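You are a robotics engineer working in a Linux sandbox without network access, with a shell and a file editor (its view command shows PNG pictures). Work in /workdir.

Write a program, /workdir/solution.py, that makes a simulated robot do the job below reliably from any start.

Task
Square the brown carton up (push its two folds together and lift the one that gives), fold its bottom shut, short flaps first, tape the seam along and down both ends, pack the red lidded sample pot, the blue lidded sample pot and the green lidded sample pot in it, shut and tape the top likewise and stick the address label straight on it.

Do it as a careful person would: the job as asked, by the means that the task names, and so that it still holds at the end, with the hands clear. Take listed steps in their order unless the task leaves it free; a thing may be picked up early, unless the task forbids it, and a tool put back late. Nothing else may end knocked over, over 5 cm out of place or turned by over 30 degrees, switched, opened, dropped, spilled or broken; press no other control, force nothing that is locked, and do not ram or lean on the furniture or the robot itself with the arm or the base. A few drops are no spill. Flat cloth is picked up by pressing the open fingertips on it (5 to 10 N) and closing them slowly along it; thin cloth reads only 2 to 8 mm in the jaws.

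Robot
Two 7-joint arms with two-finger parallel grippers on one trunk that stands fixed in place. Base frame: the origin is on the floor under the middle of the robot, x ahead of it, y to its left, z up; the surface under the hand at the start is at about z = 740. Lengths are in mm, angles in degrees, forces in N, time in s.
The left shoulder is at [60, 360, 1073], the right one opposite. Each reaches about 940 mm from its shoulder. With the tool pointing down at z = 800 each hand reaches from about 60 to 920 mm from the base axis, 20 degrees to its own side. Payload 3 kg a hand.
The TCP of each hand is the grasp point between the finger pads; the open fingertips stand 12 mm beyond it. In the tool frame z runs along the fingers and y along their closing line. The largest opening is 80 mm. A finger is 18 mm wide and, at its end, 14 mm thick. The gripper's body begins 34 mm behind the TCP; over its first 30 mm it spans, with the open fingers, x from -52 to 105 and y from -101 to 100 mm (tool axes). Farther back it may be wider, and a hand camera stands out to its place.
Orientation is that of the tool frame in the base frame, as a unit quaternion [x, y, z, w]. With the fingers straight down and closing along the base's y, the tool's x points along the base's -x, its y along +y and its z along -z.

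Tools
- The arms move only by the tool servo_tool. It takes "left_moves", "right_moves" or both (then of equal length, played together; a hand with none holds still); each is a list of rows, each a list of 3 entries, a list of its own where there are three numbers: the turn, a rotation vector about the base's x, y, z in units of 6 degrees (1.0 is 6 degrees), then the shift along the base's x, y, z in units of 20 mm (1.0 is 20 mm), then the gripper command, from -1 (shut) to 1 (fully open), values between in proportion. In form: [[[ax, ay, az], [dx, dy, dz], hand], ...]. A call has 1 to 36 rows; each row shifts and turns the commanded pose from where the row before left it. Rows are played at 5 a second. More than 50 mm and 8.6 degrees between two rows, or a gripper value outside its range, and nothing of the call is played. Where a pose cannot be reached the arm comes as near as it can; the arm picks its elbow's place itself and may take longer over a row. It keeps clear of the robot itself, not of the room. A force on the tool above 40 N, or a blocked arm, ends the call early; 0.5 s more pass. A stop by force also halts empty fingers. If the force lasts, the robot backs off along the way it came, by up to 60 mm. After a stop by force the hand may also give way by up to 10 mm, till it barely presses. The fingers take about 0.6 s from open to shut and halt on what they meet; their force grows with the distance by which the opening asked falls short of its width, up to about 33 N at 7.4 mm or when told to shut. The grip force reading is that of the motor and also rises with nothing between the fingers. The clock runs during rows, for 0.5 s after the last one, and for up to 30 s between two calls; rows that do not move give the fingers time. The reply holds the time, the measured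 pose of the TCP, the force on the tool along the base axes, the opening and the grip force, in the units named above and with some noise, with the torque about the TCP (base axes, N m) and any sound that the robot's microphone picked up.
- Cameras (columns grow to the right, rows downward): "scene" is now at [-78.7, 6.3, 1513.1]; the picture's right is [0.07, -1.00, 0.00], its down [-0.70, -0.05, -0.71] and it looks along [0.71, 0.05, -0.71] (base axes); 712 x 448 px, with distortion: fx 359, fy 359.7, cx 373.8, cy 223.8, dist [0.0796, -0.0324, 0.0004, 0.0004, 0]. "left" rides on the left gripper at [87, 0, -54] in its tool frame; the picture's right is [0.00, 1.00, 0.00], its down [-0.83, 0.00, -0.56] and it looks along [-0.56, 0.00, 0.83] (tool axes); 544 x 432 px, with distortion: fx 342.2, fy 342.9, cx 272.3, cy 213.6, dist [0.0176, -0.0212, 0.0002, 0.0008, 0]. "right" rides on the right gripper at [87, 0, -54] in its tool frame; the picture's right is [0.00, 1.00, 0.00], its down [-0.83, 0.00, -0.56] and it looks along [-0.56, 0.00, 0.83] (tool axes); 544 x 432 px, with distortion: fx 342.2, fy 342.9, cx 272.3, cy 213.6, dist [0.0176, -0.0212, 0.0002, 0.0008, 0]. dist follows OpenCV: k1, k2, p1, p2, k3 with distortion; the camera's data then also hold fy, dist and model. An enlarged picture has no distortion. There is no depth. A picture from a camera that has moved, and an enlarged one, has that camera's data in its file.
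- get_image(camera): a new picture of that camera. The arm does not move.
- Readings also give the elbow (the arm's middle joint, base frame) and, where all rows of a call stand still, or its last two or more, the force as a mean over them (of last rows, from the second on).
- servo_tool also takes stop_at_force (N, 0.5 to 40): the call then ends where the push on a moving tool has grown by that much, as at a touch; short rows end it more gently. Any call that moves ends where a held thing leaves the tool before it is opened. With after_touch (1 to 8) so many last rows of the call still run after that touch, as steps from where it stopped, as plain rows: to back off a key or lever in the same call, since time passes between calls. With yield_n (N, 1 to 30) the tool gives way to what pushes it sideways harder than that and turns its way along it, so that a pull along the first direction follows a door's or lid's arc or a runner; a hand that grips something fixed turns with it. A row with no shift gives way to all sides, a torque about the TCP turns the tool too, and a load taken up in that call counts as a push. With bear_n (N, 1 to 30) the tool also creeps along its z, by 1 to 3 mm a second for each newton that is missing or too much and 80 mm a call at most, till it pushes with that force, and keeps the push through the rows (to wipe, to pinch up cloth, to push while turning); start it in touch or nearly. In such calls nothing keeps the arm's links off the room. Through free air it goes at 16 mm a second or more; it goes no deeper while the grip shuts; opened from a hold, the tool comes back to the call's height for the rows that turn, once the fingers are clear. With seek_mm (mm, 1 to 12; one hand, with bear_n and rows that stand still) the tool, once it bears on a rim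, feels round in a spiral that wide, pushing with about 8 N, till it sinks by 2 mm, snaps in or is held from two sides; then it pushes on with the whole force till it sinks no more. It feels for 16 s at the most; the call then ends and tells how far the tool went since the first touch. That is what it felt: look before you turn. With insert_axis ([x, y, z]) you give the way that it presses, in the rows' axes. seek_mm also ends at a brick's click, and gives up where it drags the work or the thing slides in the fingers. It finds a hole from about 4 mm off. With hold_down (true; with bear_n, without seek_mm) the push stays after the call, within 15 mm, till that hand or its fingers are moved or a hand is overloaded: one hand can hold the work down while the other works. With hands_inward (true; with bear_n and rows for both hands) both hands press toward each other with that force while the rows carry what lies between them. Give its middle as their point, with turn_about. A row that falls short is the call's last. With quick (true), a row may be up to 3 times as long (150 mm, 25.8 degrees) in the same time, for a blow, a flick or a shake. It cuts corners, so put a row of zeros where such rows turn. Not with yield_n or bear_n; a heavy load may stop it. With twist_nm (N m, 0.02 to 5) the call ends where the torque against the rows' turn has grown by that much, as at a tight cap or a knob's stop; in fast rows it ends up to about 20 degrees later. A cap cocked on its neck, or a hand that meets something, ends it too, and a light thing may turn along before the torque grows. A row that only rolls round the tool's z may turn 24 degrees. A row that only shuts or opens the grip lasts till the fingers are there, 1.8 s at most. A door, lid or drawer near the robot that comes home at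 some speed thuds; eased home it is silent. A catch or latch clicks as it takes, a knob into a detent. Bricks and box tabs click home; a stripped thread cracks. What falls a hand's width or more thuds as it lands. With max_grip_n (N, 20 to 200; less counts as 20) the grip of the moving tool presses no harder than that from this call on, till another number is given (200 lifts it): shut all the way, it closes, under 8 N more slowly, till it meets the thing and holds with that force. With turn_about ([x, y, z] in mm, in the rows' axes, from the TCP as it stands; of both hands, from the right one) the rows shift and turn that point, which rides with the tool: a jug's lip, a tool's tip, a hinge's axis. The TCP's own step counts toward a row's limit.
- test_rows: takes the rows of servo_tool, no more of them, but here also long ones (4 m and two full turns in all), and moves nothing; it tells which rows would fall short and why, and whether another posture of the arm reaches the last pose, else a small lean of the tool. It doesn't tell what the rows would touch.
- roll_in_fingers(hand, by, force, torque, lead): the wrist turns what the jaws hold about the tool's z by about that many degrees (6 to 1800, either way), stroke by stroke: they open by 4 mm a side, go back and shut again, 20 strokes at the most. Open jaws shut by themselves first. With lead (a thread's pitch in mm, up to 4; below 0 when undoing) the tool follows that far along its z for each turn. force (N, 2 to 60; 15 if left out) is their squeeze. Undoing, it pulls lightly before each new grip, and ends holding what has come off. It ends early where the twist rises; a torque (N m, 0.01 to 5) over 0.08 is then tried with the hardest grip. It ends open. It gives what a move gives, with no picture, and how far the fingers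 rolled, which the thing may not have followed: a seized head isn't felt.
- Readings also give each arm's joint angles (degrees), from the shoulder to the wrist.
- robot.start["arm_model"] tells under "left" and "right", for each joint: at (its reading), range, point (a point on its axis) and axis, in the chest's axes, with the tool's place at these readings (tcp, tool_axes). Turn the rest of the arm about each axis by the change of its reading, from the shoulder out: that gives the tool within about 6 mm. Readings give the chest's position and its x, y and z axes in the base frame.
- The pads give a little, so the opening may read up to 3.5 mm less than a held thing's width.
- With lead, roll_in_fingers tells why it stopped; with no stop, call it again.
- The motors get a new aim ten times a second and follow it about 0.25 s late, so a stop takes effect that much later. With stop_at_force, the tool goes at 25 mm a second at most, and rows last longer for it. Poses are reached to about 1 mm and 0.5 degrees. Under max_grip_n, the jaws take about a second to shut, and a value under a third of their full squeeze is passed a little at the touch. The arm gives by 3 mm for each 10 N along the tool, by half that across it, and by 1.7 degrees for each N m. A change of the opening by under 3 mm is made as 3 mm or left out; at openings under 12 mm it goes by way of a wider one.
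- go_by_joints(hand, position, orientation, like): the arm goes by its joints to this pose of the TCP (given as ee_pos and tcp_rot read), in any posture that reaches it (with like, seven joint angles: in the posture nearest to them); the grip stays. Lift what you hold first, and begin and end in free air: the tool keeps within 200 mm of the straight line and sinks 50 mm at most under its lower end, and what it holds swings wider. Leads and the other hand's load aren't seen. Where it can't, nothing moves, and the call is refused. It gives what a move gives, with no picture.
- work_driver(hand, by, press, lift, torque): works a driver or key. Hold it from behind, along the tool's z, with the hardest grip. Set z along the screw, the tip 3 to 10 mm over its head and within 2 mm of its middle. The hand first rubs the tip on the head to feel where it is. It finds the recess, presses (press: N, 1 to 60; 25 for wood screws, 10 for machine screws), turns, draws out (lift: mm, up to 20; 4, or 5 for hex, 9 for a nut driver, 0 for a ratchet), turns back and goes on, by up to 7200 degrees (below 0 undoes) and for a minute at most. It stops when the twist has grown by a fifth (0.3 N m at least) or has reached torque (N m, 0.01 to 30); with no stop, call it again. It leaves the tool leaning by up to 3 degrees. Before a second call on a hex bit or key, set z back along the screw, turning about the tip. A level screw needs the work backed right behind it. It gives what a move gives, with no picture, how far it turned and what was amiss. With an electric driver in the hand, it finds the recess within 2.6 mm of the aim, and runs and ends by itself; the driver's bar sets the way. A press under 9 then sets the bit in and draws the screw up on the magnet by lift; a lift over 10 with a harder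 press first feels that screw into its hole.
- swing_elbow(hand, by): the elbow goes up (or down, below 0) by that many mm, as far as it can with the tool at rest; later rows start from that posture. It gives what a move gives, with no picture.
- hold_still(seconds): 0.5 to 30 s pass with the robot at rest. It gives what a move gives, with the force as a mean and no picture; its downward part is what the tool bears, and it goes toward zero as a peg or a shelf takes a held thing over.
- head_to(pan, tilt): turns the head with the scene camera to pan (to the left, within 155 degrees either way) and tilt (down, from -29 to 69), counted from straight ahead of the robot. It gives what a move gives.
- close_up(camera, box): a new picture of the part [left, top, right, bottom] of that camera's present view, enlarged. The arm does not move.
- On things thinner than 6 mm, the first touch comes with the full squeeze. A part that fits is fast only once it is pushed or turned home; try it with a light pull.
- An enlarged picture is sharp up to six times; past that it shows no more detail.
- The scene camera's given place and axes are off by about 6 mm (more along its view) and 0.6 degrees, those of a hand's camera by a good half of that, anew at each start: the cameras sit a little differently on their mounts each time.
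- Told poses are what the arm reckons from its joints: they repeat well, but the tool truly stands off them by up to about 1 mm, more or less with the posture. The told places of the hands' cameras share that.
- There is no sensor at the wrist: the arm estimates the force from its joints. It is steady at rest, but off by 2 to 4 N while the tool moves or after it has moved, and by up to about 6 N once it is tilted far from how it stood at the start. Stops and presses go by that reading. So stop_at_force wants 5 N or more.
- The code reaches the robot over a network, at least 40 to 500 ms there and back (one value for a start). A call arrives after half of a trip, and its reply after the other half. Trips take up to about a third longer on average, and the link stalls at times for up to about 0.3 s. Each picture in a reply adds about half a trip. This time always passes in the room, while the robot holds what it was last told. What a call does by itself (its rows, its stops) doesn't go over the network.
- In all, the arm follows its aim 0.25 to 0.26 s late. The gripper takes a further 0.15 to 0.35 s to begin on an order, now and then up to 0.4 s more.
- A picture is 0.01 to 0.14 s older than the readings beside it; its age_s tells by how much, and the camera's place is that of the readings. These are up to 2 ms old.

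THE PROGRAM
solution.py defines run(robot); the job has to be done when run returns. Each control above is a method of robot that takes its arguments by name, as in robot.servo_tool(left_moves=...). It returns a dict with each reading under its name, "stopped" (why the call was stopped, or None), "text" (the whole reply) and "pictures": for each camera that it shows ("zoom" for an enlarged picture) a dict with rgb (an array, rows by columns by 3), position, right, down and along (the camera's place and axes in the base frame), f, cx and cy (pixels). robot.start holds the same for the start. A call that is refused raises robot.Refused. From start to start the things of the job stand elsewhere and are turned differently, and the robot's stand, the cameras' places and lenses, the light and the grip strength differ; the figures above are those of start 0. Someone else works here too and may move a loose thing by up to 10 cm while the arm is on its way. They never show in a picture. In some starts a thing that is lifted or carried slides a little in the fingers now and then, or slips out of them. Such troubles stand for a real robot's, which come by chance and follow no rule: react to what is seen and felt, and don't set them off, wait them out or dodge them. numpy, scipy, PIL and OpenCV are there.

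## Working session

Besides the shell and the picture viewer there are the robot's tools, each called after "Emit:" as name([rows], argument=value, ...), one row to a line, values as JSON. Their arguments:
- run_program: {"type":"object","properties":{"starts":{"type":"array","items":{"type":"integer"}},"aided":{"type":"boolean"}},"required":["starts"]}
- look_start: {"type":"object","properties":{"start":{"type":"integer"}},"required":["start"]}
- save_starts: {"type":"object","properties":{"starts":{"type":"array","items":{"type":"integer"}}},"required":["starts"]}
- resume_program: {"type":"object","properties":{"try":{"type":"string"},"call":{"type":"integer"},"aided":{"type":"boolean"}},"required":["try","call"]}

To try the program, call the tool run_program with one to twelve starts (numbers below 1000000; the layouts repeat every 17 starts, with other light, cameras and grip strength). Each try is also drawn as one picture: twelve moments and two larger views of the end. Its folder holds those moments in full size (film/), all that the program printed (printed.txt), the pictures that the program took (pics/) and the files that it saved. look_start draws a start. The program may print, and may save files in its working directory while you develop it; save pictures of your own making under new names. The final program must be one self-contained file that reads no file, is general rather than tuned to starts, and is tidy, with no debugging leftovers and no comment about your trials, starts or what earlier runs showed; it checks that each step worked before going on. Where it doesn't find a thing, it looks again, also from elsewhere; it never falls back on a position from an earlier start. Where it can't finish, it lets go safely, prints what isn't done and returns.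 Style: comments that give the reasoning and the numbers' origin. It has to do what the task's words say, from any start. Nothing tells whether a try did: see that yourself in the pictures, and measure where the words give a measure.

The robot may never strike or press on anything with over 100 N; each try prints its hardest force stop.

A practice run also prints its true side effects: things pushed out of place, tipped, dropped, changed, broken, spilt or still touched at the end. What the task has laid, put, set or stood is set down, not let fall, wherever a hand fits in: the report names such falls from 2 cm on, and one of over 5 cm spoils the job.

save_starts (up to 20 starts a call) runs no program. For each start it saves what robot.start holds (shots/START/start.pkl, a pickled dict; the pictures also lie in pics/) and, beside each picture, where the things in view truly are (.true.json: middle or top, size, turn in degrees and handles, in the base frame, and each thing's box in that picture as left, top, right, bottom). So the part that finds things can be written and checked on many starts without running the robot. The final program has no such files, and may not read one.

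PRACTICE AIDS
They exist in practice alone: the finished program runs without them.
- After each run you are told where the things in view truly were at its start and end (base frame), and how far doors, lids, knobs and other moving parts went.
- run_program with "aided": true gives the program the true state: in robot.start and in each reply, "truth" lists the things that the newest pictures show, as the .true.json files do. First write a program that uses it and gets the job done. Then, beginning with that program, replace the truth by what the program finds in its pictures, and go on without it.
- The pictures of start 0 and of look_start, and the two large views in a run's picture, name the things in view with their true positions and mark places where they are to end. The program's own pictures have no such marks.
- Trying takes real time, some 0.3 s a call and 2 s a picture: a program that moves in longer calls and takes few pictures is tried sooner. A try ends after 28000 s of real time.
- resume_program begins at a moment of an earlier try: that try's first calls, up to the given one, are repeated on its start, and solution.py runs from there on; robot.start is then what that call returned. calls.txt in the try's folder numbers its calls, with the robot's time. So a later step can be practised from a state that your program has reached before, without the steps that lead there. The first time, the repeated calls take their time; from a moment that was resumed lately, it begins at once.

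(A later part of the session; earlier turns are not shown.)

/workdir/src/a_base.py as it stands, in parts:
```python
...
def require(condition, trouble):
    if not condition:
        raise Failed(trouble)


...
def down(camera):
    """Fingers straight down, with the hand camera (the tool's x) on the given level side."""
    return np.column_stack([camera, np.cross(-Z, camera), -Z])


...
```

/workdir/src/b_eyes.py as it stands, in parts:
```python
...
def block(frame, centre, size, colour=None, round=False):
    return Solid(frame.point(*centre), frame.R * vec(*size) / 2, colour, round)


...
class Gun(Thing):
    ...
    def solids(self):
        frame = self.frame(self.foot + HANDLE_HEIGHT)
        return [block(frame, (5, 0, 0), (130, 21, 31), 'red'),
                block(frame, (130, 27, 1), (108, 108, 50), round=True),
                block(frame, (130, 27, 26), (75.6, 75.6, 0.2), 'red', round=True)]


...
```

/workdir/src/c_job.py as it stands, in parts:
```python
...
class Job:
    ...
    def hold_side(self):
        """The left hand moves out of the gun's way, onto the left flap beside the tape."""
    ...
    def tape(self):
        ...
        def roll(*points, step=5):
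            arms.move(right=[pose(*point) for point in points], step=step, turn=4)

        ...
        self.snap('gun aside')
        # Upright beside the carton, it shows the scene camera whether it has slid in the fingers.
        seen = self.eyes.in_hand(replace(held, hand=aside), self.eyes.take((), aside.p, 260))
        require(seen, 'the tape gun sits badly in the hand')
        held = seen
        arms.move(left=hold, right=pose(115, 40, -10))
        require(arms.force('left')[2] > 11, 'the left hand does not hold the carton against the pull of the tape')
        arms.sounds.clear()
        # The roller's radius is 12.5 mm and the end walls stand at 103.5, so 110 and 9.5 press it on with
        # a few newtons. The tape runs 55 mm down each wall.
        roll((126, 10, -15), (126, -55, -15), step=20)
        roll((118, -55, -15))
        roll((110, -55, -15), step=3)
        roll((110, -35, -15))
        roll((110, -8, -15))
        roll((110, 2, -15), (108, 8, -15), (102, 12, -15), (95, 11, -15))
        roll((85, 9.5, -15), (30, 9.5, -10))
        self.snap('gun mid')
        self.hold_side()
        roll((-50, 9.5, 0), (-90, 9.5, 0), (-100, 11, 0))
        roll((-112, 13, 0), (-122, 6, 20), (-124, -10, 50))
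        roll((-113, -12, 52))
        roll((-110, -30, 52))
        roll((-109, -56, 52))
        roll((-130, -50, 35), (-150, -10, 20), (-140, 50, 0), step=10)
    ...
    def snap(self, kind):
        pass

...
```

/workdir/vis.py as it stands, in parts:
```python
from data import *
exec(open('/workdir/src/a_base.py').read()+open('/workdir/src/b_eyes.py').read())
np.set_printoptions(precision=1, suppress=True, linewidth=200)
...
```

```bash
cd /workdir; python3 - <<'P'
p='src/c_job.py'; s=open(p).read()
a=s.index("        # The roller's radius"); b=s.index("        roll((85, 9.5, -15)")
s=s[:a]+'''        # The roller touches a wall with its axle at 116 and the top at 12.5. Across the gun, wrist and jaws
        # give by about 2 mm a newton, so 10 mm more press the tape on with 5 N. It starts 55 mm down.
        for x in (106, 102, 98):
            roll((126, 10, -15), (126, -55, -15), step=20)
            roll((x, -55, -15), step=4)
            roll((x, -35, -15))
            roll((x, -8, -15))
            if 'rip' in arms.sounds:
                break
        require('rip' in arms.sounds, 'the tape does not take on the far wall')
        roll((x + 1, 2, -15), (x, 8, -15), (x - 4, 12, -15), (93, 11, -15))
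'''+s[b:]
open(p,'w').write(s)
P
./mk stop=6 forces=0.1 l0=1358 l1=1380 from 61:7 5
```

```text
resume 061_start7 call 89
```

Emit:
resume_program(try="061_start7", call=89, aided=true)

```text
start 7: the program ran to its end; ended at 334 s after 65 calls; force stops 0; side effects: none; picture: runs/066_start7/film.png
truly, at the start (base frame, mm): brown carton middle [726.0, 122.0, 742.0], turned -110.0 degrees; red lidded sample pot middle [592.0, -167.0, 770.0], turned -96.0 degrees; brown carton inside top [680.0, 138.0, 813.0], turned -110.0 degrees; blue lidded sample pot middle [672.0, -175.0, 770.0], turned -96.0 degrees; green lidded sample pot middle [751.0, -182.0, 770.0], turned -96.0 degrees; address label middle [698.0, 365.0, 823.0], turned -72.0 degrees; red tape gun middle [698.0, -302.0, 777.0], turned -5.0 degrees; sample board middle [708.0, -263.0, 744.0], turned -96.0 degrees; label feeder middle [729.0, 375.0, 785.0], turned -72.0 degrees; brown carton right wall middle [669.0, -39.0, 744.0], turned to 2.0 degrees (shut 90.0, open 0.0); brown carton left bottom flap middle [654.0, 180.0, 748.0], turned to 0.0 degrees (shut 90.0, open 0.0); brown carton right top flap middle [752.0, -68.0, 744.0], turned to -0.0 degrees (shut 90.0, open 0.0); label board middle [714.0, 370.0, 744.0], turned -72.0 degrees; brown carton back wall middle [680.0, -10.0, 751.0], turned to 178.0 degrees (shut 90.0, open 0.0); brown carton front bottom flap middle [640.0, 152.0, 742.0], turned to 0.0 degrees (shut 90.0, open 0.0); brown carton back top flap middle [766.0, -40.0, 751.0], turned to 0.0 degrees (shut 90.0, open 0.0)
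truly, at the end (base frame, mm): brown carton middle [598.0, -16.0, 866.0], turned -8.0 degrees; red lidded sample pot middle [592.0, -167.0, 770.0], turned -96.0 degrees; brown carton inside top [607.0, 55.0, 916.0], turned -8.0 degrees; blue lidded sample pot middle [672.0, -175.0, 770.0], turned -96.0 degrees; green lidded sample pot middle [750.0, -183.0, 770.0], turned -96.0 degrees; address label middle [698.0, 365.0, 823.0], turned -72.0 degrees; brown carton front bottom flap middle [603.0, 20.0, 922.0], turned to 90.3 degrees (shut 90.0, open 0.0); brown carton left bottom flap middle [545.0, 62.0, 918.0], turned to 90.9 degrees (shut 90.0, open 0.0); brown carton back bottom flap middle [619.0, 90.0, 922.0], turned to 90.3 degrees (shut 90.0, open 0.0); brown carton right bottom flap middle [676.0, 48.0, 918.0], turned to 90.2 degrees (shut 90.0, open 0.0); brown carton left wall middle [510.0, 68.0, 866.0], turned to 87.2 degrees (shut 90.0, open 0.0); brown carton back wall middle [623.0, 126.0, 866.0], turned to 92.8 degrees (shut 90.0, open 0.0); brown carton right wall middle [712.0, 42.0, 866.0], turned to 87.2 degrees (shut 90.0, open 0.0); brown carton front top flap middle [598.0, -15.0, 775.0], turned to 0.9 degrees (shut 90.0, open 0.0); brown carton left top flap middle [510.0, 68.0, 779.0], turned to 0.0 degrees (shut 90.0, open 0.0); brown carton back top flap middle [623.0, 125.0, 775.0], turned to 1.0 degrees (shut 90.0, open 0.0)
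truly, parts that move: brown carton right wall turns from 90 (shut) to 0 (open) degrees: 2 at the start, 2 to 87.5 on the way, 87.2 at the end; brown carton left bottom flap turns from 90 (shut) to 0 (open) degrees: 0 at the start, 0 to 91 on the way, 90.9 at the end; brown carton right top flap turns from 90 (shut) to 0 (open) degrees: -0 at the start, -0 to -0 on the way, -0 at the end; brown carton back wall turns from 90 (shut) to 0 (open) degrees: 178 at the start, 92.5 to 178 on the way, 92.8 at the end; brown carton front bottom flap turns from 90 (shut) to 0 (open) degrees: 0 at the start, -0.2 to 90.4 on the way, 90.3 at the end; brown carton back top flap turns from 90 (shut) to 0 (open) degrees: 0 at the start, 0 to 1.9 on the way, 1 at the end; brown carton back bottom flap turns from 90 (shut) to 0 (open) degrees: 0 at the start, 0 to 90.3 on the way, 90.3 at the end; brown carton left wall turns from 90 (shut) to 0 (open) degrees: 87.2 at the start, 87.2 to 87.5 on the way, 87.2 at the end
 89 t193]
   look hold_seam flaps [610.4 57.1 -9.3 86.8 90. 90. 41.6 90. ] err [-0.1 0.6 0.1 -0.9 -0.2 -1. -1.3 2.1] q 0.48
   look hold_seam flaps [612.2 55.3 -6.9 87.1 90. 90. 90. 90. ] err [ 1.9 -0.2 0.7 -0.4 -0.2 -1. -0.3 -0.3] q 0.51
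   joints right [60.8, -13.9, -53.9, 125.6, -12.4, 63.4, 13.2] -> [6.5, -8.2, -2.9, 126.6, -0.5, 61.6, 3.6] off [0.1 0.  0. ] 2.4s 
   find approach tape gun [ 603.2 -310.4 -5.7] err [0.2 0.6 0.3] q 0.86 best 0.70
   still tape gun [ 605.1 -310. -5.6] err [2.1 1. 0.4] q 0.82 d 1.9
!   slid gun lifted [ 1.3 -1.7  3.8] y -1 22.0 FL [ 0.2 -1.2 14.2] [598.0, -15.0, 866.0]
    gun aside [ 0.1 -0.6  3.9] y 1 22.0 FL [ 0.8 -1.  14.9] [598.0, -15.0, 866.0]
   in hand held [-1.1 -0.3 3. ] q 0.56
    F ('tape', 1363) [0.4, -0.8, 14.9] [2.1, 1.0, -5.8] 22.0 [ 815.   34. 1032.] []
    F ('tape', 1364) [0.2, -0.1, 14.7] [9.3, -0.3, -4.9] 22.0 [ 798.   35. 1032.] ['heard: rip']
    F ('tape', 1365) [-0.3, -0.5, 15.0] [8.5, -1.0, -6.3] 22.0 [ 797.   35. 1051.] ['heard: rip']
    F ('tape', 1366) [-0.8, -0.6, 15.4] [7.0, 0.3, -7.9] 22.0 [ 797.   36. 1079.] ['heard: rip']
    F ('tape', 1370) [0.5, -1.3, 15.0] [1.2, 0.9, -4.4] 22.0 [ 782.   38. 1098.] []
    F ('tape', 1371) [0.7, -0.9, 14.6] [4.7, 0.9, 2.2] 22.0 [ 705.   48. 1102.] ['heard: rip, rip, rip']
    gun mid [ 0.5 -1.2  3.6] y 0 22.0 FL [ 0.7 -0.9 14.6] [598.0, -15.0, 866.0]
    F ('tape', 1374) [-2.9, 1.3, 19.4] [3.3, 0.1, -3.8] 22.0 [ 545.   68. 1112.] ['heard: rip, rip, rip, rip']
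    F ('tape', 1375) [-2.6, 0.9, 19.4] [3.8, 0.5, -2.6] 22.0 [ 388.   87. 1062.] []
    F ('tape', 1375) [-2.1, 0.4, 19.3] [3.2, -1.2, -2.5] 22.0 [ 374.   89. 1053.] []
    F ('tape', 1376) [-2.1, 0.5, 19.4] [-1.4, -0.7, -2.8] 22.0 [ 380.   88. 1047.] []
    F ('tape', 1377) [-1.4, 0.5, 19.0] [-2.2, 2.6, -1.8] 22.0 [ 382.   88. 1029.] ['heard: rip']
    F ('tape', 1378) [-1.5, 0.8, 19.2] [-1.9, 1.5, -3.5] 22.0 [ 383.   88. 1003.] ['heard: rip']
   heard 141 ('tape', 1379)  snap
    F ('tape', 1379) [-2.0, 1.2, 19.6] [1.7, 0.5, -4.4] 22.0 [ 506.   72. 1152.] ['heard: snap']
    gun end [ 0.2 -1.6  3.8] y -0 22.0 FL [-2.   1.2 19.6] [598.0, -16.0, 866.0]
   joints left [-109.6, 23.3, 113.2, 126.0, -23.7, 65.5, 15.9] -> [12.3, -8.5, -14.0, 126.7, -2.4, 61.9, -0.5] off [0.2 0.1 0. ] 4.6s 
   look seal flaps [610. 54.9 -7.6 86.9 90. 90. 90. 90. ] err [-0.7 -0. -0.1 -0.6 -0.2 -0.9 -0.3 -0.3] q 0.42
   fmax 20 11 ['rip', 'rip', 'rip', 'rip', 'rip', 'rip', 'rip', 'rip', 'rip', 'rip', 'rip', 'rip', 'snap']
```

```bash
cd /workdir; sed -n 1358,1384p solution.py; ./mk stop=6 trace=4 l0=1370 l1=1378 from 61:7 5
```

```text
        require(arms.force('left')[2] > 11, 'the left hand does not hold the carton against the pull of the tape')
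        arms.sounds.clear()
        # The roller touches a wall with its axle at 116 and the top at 12.5. Across the gun, wrist and jaws
        # give by about 2 mm a newton, so 10 mm more press the tape on with 5 N. It starts 55 mm down.
        for x in (106, 102, 98):
            roll((126, 10, -15), (126, -55, -15), step=20)
            roll((x, -55, -15), step=4)
            roll((x, -35, -15))
            roll((x, -8, -15))
            if 'rip' in arms.sounds:
                break
        require('rip' in arms.sounds, 'the tape does not take on the far wall')
        roll((x + 1, 2, -15), (x, 8, -15), (x - 4, 12, -15), (93, 11, -15))
        roll((85, 9.5, -15), (30, 9.5, -10))
        self.snap('gun mid')
        self.hold_side()
        roll((-50, 9.5, 0), (-90, 9.5, 0), (-100, 11, 0))
        roll((-112, 13, 0), (-122, 6, 20), (-124, -10, 50))
        roll((-113, -12, 52))
        roll((-110, -30, 52))
        roll((-109, -56, 52))
        roll((-130, -50, 35), (-150, -10, 20), (-140, 50, 0), step=10)
        self.snap('gun end')
        self.release = None
        return_gun()
        require({'rip', 'snap'} <= set(arms.sounds), 'no tape was heard to come off the roll and be cut')

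resume 061_start7 call 89
```

Emit:
resume_program(try="061_start7", call=89)

```text
start 7: the program ran to its end; ended at 352 s after 87 calls; force stops 0; side effects: none; picture: runs/067_start7/film.png
truly, at the start (base frame, mm): brown carton middle [726.0, 122.0, 742.0], turned -110.0 degrees; red lidded sample pot middle [592.0, -167.0, 770.0], turned -96.0 degrees; brown carton inside top [680.0, 138.0, 813.0], turned -110.0 degrees; blue lidded sample pot middle [672.0, -175.0, 770.0], turned -96.0 degrees; green lidded sample pot middle [751.0, -182.0, 770.0], turned -96.0 degrees; address label middle [698.0, 365.0, 823.0], turned -72.0 degrees; red tape gun middle [698.0, -302.0, 777.0], turned -5.0 degrees; sample board middle [708.0, -263.0, 744.0], turned -96.0 degrees; label feeder middle [729.0, 375.0, 785.0], turned -72.0 degrees; brown carton right wall middle [669.0, -39.0, 744.0], turned to 2.0 degrees (shut 90.0, open 0.0); brown carton left bottom flap middle [654.0, 180.0, 748.0], turned to 0.0 degrees (shut 90.0, open 0.0); brown carton right top flap middle [752.0, -68.0, 744.0], turned to -0.0 degrees (shut 90.0, open 0.0); label board middle [714.0, 370.0, 744.0], turned -72.0 degrees; brown carton back wall middle [680.0, -10.0, 751.0], turned to 178.0 degrees (shut 90.0, open 0.0); brown carton front bottom flap middle [640.0, 152.0, 742.0], turned to 0.0 degrees (shut 90.0, open 0.0); brown carton back top flap middle [766.0, -40.0, 751.0], turned to 0.0 degrees (shut 90.0, open 0.0)
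truly, at the end (base frame, mm): brown carton middle [598.0, -16.0, 866.0], turned -8.0 degrees; red lidded sample pot middle [592.0, -167.0, 770.0], turned -96.0 degrees; brown carton inside top [608.0, 55.0, 916.0], turned -8.0 degrees; blue lidded sample pot middle [672.0, -175.0, 770.0], turned -96.0 degrees; green lidded sample pot middle [751.0, -183.0, 770.0], turned -96.0 degrees; address label middle [698.0, 365.0, 823.0], turned -72.0 degrees; brown carton front bottom flap middle [603.0, 20.0, 922.0], turned to 90.2 degrees (shut 90.0, open 0.0); brown carton left bottom flap middle [545.0, 62.0, 918.0], turned to 90.9 degrees (shut 90.0, open 0.0); brown carton back bottom flap middle [619.0, 90.0, 922.0], turned to 90.3 degrees (shut 90.0, open 0.0); brown carton right bottom flap middle [677.0, 48.0, 918.0], turned to 90.1 degrees (shut 90.0, open 0.0); brown carton left wall middle [510.0, 69.0, 866.0], turned to 87.2 degrees (shut 90.0, open 0.0); brown carton back wall middle [624.0, 126.0, 866.0], turned to 92.8 degrees (shut 90.0, open 0.0); brown carton right wall middle [712.0, 42.0, 866.0], turned to 87.2 degrees (shut 90.0, open 0.0); brown carton front top flap middle [598.0, -15.0, 775.0], turned to 0.7 degrees (shut 90.0, open 0.0); brown carton left top flap middle [510.0, 69.0, 779.0], turned to 0.0 degrees (shut 90.0, open 0.0); brown carton back top flap middle [624.0, 125.0, 775.0], turned to 1.0 degrees (shut 90.0, open 0.0)
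truly, parts that move: brown carton right wall turns from 90 (shut) to 0 (open) degrees: 2 at the start, 2 to 87.5 on the way, 87.2 at the end; brown carton left bottom flap turns from 90 (shut) to 0 (open) degrees: 0 at the start, 0 to 91 on the way, 90.9 at the end; brown carton right top flap turns from 90 (shut) to 0 (open) degrees: -0 at the start, -0 to -0 on the way, -0 at the end; brown carton back wall turns from 90 (shut) to 0 (open) degrees: 178 at the start, 92.5 to 178 on the way, 92.8 at the end; brown carton front bottom flap turns from 90 (shut) to 0 (open) degrees: 0 at the start, -0.2 to 90.3 on the way, 90.2 at the end; brown carton back top flap turns from 90 (shut) to 0 (open) degrees: 0 at the start, 0 to 1.9 on the way, 1 at the end; brown carton back bottom flap turns from 90 (shut) to 0 (open) degrees: 0 at the start, 0 to 90.3 on the way, 90.3 at the end; brown carton left wall turns from 90 (shut) to 0 (open) degrees: 87.2 at the start, 87.2 to 87.5 on the way, 87.2 at the end
03. -310. -5.7] q 0.88 best 0.70
   still tape gun [ 605.2 -310. -5.6] q 0.82 d 2.2
   in hand held [-1.6 -0.6 0.7] q 0.58
    @1370.4 l[541  68 938] F[-1 -1 16] r[ 796   35 1092] F[ 2  1 -6] 
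    @1370.8 l[541  68 938] F[ 0 -1 16] r[ 787   36 1098] F[ 2  0 -6] 
    @1370.12 l[541  68 938] F[ 0  0 16] r[ 783   37 1099] F[ 2  0 -5] 
    @1371.4 l[541  68 938] F[ 0  0 16] r[ 764   39 1098] F[4 2 0] 
    @1371.8 l[541  68 938] F[ 0 -1 15] r[ 745   42 1100] F[4 2 1] 
    @1371.12 l[541  68 938] F[ 0  0 16] r[ 725   44 1102] F[3 2 0] 
    @1371.16 l[541  68 938] F[ 0 -1 16] r[ 705   46 1103] F[4 1 0] 
    @1374.4 l[616 111 939] F[-2  0 15] r[ 687   49 1105] F[5 1 1] 
    @1374.8 l[616 111 939] F[-1 -1 15] r[ 667   51 1107] F[4 2 2] 
    @1374.12 l[616 111 939] F[-1  0 16] r[ 649   54 1109] F[5 2 5] 
    @1374.16 l[616 111 939] F[-1  0 15] r[ 629   56 1110] F[5 2 4] 
    @1374.20 l[616 111 939] F[-1  0 15] r[ 610   58 1111] F[4 1 3] 
    @1374.24 l[616 111 939] F[-1  0 15] r[ 590   61 1112] F[5 2 0] 
    @1374.28 l[616 111 939] F[-1  0 16] r[ 570   64 1112] F[4 0 4] 
    @1374.32 l[616 111 939] F[-1  0 15] r[ 552   66 1112] F[ 4  0 -1] 
    @1374.36 l[616 111 939] F[-1  0 15] r[ 546   66 1113] F[ 3  0 -4] 
    @1375.4 l[616 111 939] F[ 0 -1 15] r[ 528   68 1115] F[ 3  3 -4] 
    @1375.8 l[616 111 939] F[-1  0 16] r[ 510   71 1113] F[ 2  1 -4] 
    @1375.12 l[616 111 939] F[-1  0 16] r[ 490   73 1111] F[ 1  0 -4] 
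    @1375.16 l[616 111 939] F[-2  0 16] r[ 471   76 1110] F[ 3  0 -5] 
    @1375.20 l[616 111 939] F[-1  0 16] r[ 454   78 1104] F[ 2  0 -4] 
    @1375.24 l[616 111 939] F[-1  0 16] r[ 437   80 1094] F[ 4  0 -3] 
    @1375.28 l[616 111 939] F[-1 -1 16] r[ 420   82 1083] F[ 3  0 -4] 
    @1375.32 l[616 111 939] F[-1 -1 17] r[ 404   84 1073] F[ 2  1 -4] 
    @1375.36 l[616 111 939] F[ 0  0 16] r[ 387   86 1062] F[ 4  1 -4] 
    @1375.4 l[616 111 939] F[-1  0 17] r[ 375   88 1054] F[ 4  0 -4] 
    @1376.4 l[616 111 939] F[ 0 -1 16] r[ 380   87 1048] F[-1  0 -3] 
    @1377.4 l[617 111 939] F[ 0 -1 17] r[ 383   87 1029] F[-1 -1 -4] 
    @1378.4 l[617 110 939] F[ 1 -2 16] r[ 384   87 1013] F[-2  0 -4] 
    @1378.8 l[617 110 939] F[ 0 -1 16] r[ 384   87 1005] F[-2  1 -4] 
   heard 163 ('tape', 1379)  snap
   joints left [-109.9, 22.7, 113.5, 125.9, -22.9, 65.5, 15.6] -> [10.8, -8.6, -12.7, 126.8, -1.9, 61.5, -0.7] off [0.4 0.1 0.1] 4.8s 
   look seal flaps [610.4 54.8 -7.6 87.1 90. 90. 90. 90. ] q 0.42
   fmax 17 11 ['rip', 'rip', 'rip', 'rip', 'rip', 'snap']
```

```bash
cd /workdir; python3 - <<'P'
p='src/c_job.py'; s=open(p).read()
a=s.index("        # The roller touches a wall"); b=s.index("        roll((-130, -50, 35)")
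s=s[:a]+'''        # The roller touches a wall with its axle at 116 and the top at 12.5. Across the gun, wrist and jaws
        # give by about 1.5 mm a newton, along it by 0.5, so these figures press the tape on with 7 to 10 N.
        # It runs 55 mm down each wall, and is heard coming off the roll once it has taken.
        for x in (106, 102, 98):
            roll((126, 10, -15), (126, -55, -15), step=20)
            roll((x, -55, -15), step=4)
            roll((x, -8, -15))
            if 'rip' in arms.sounds:
                break
        require('rip' in arms.sounds, 'the tape does not take on the far wall')
        roll((x + 1, 2, -15), (x, 7, -15), (x - 4, 10, -15), (93, 9.5, -15), (85, 8.5, -15), (30, 8.5, -10))
        self.snap('gun mid')
        self.hold_side()
        roll((-50, 8.5, 0), (-90, 8.5, 0), (-100, 9.5, 0))
        roll((-112, 13, 0), (-122, 6, 20), (-124, -10, 50))
        roll((-111, -12, 52))
        roll((-108, -30, 52))
        roll((-107, -56, 52))
'''+s[b:]
open(p,'w').write(s)
p='src/b_eyes.py'; s=open(p).read()
s=s.replace("block(frame, (5, 0, 0), (130, 21, 31), 'red')","block(frame, (5.5, 0, 0), (129, 21, 31), 'red')")
open(p,'w').write(s)
P
./mk quiet
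```

```text
(no output)
```

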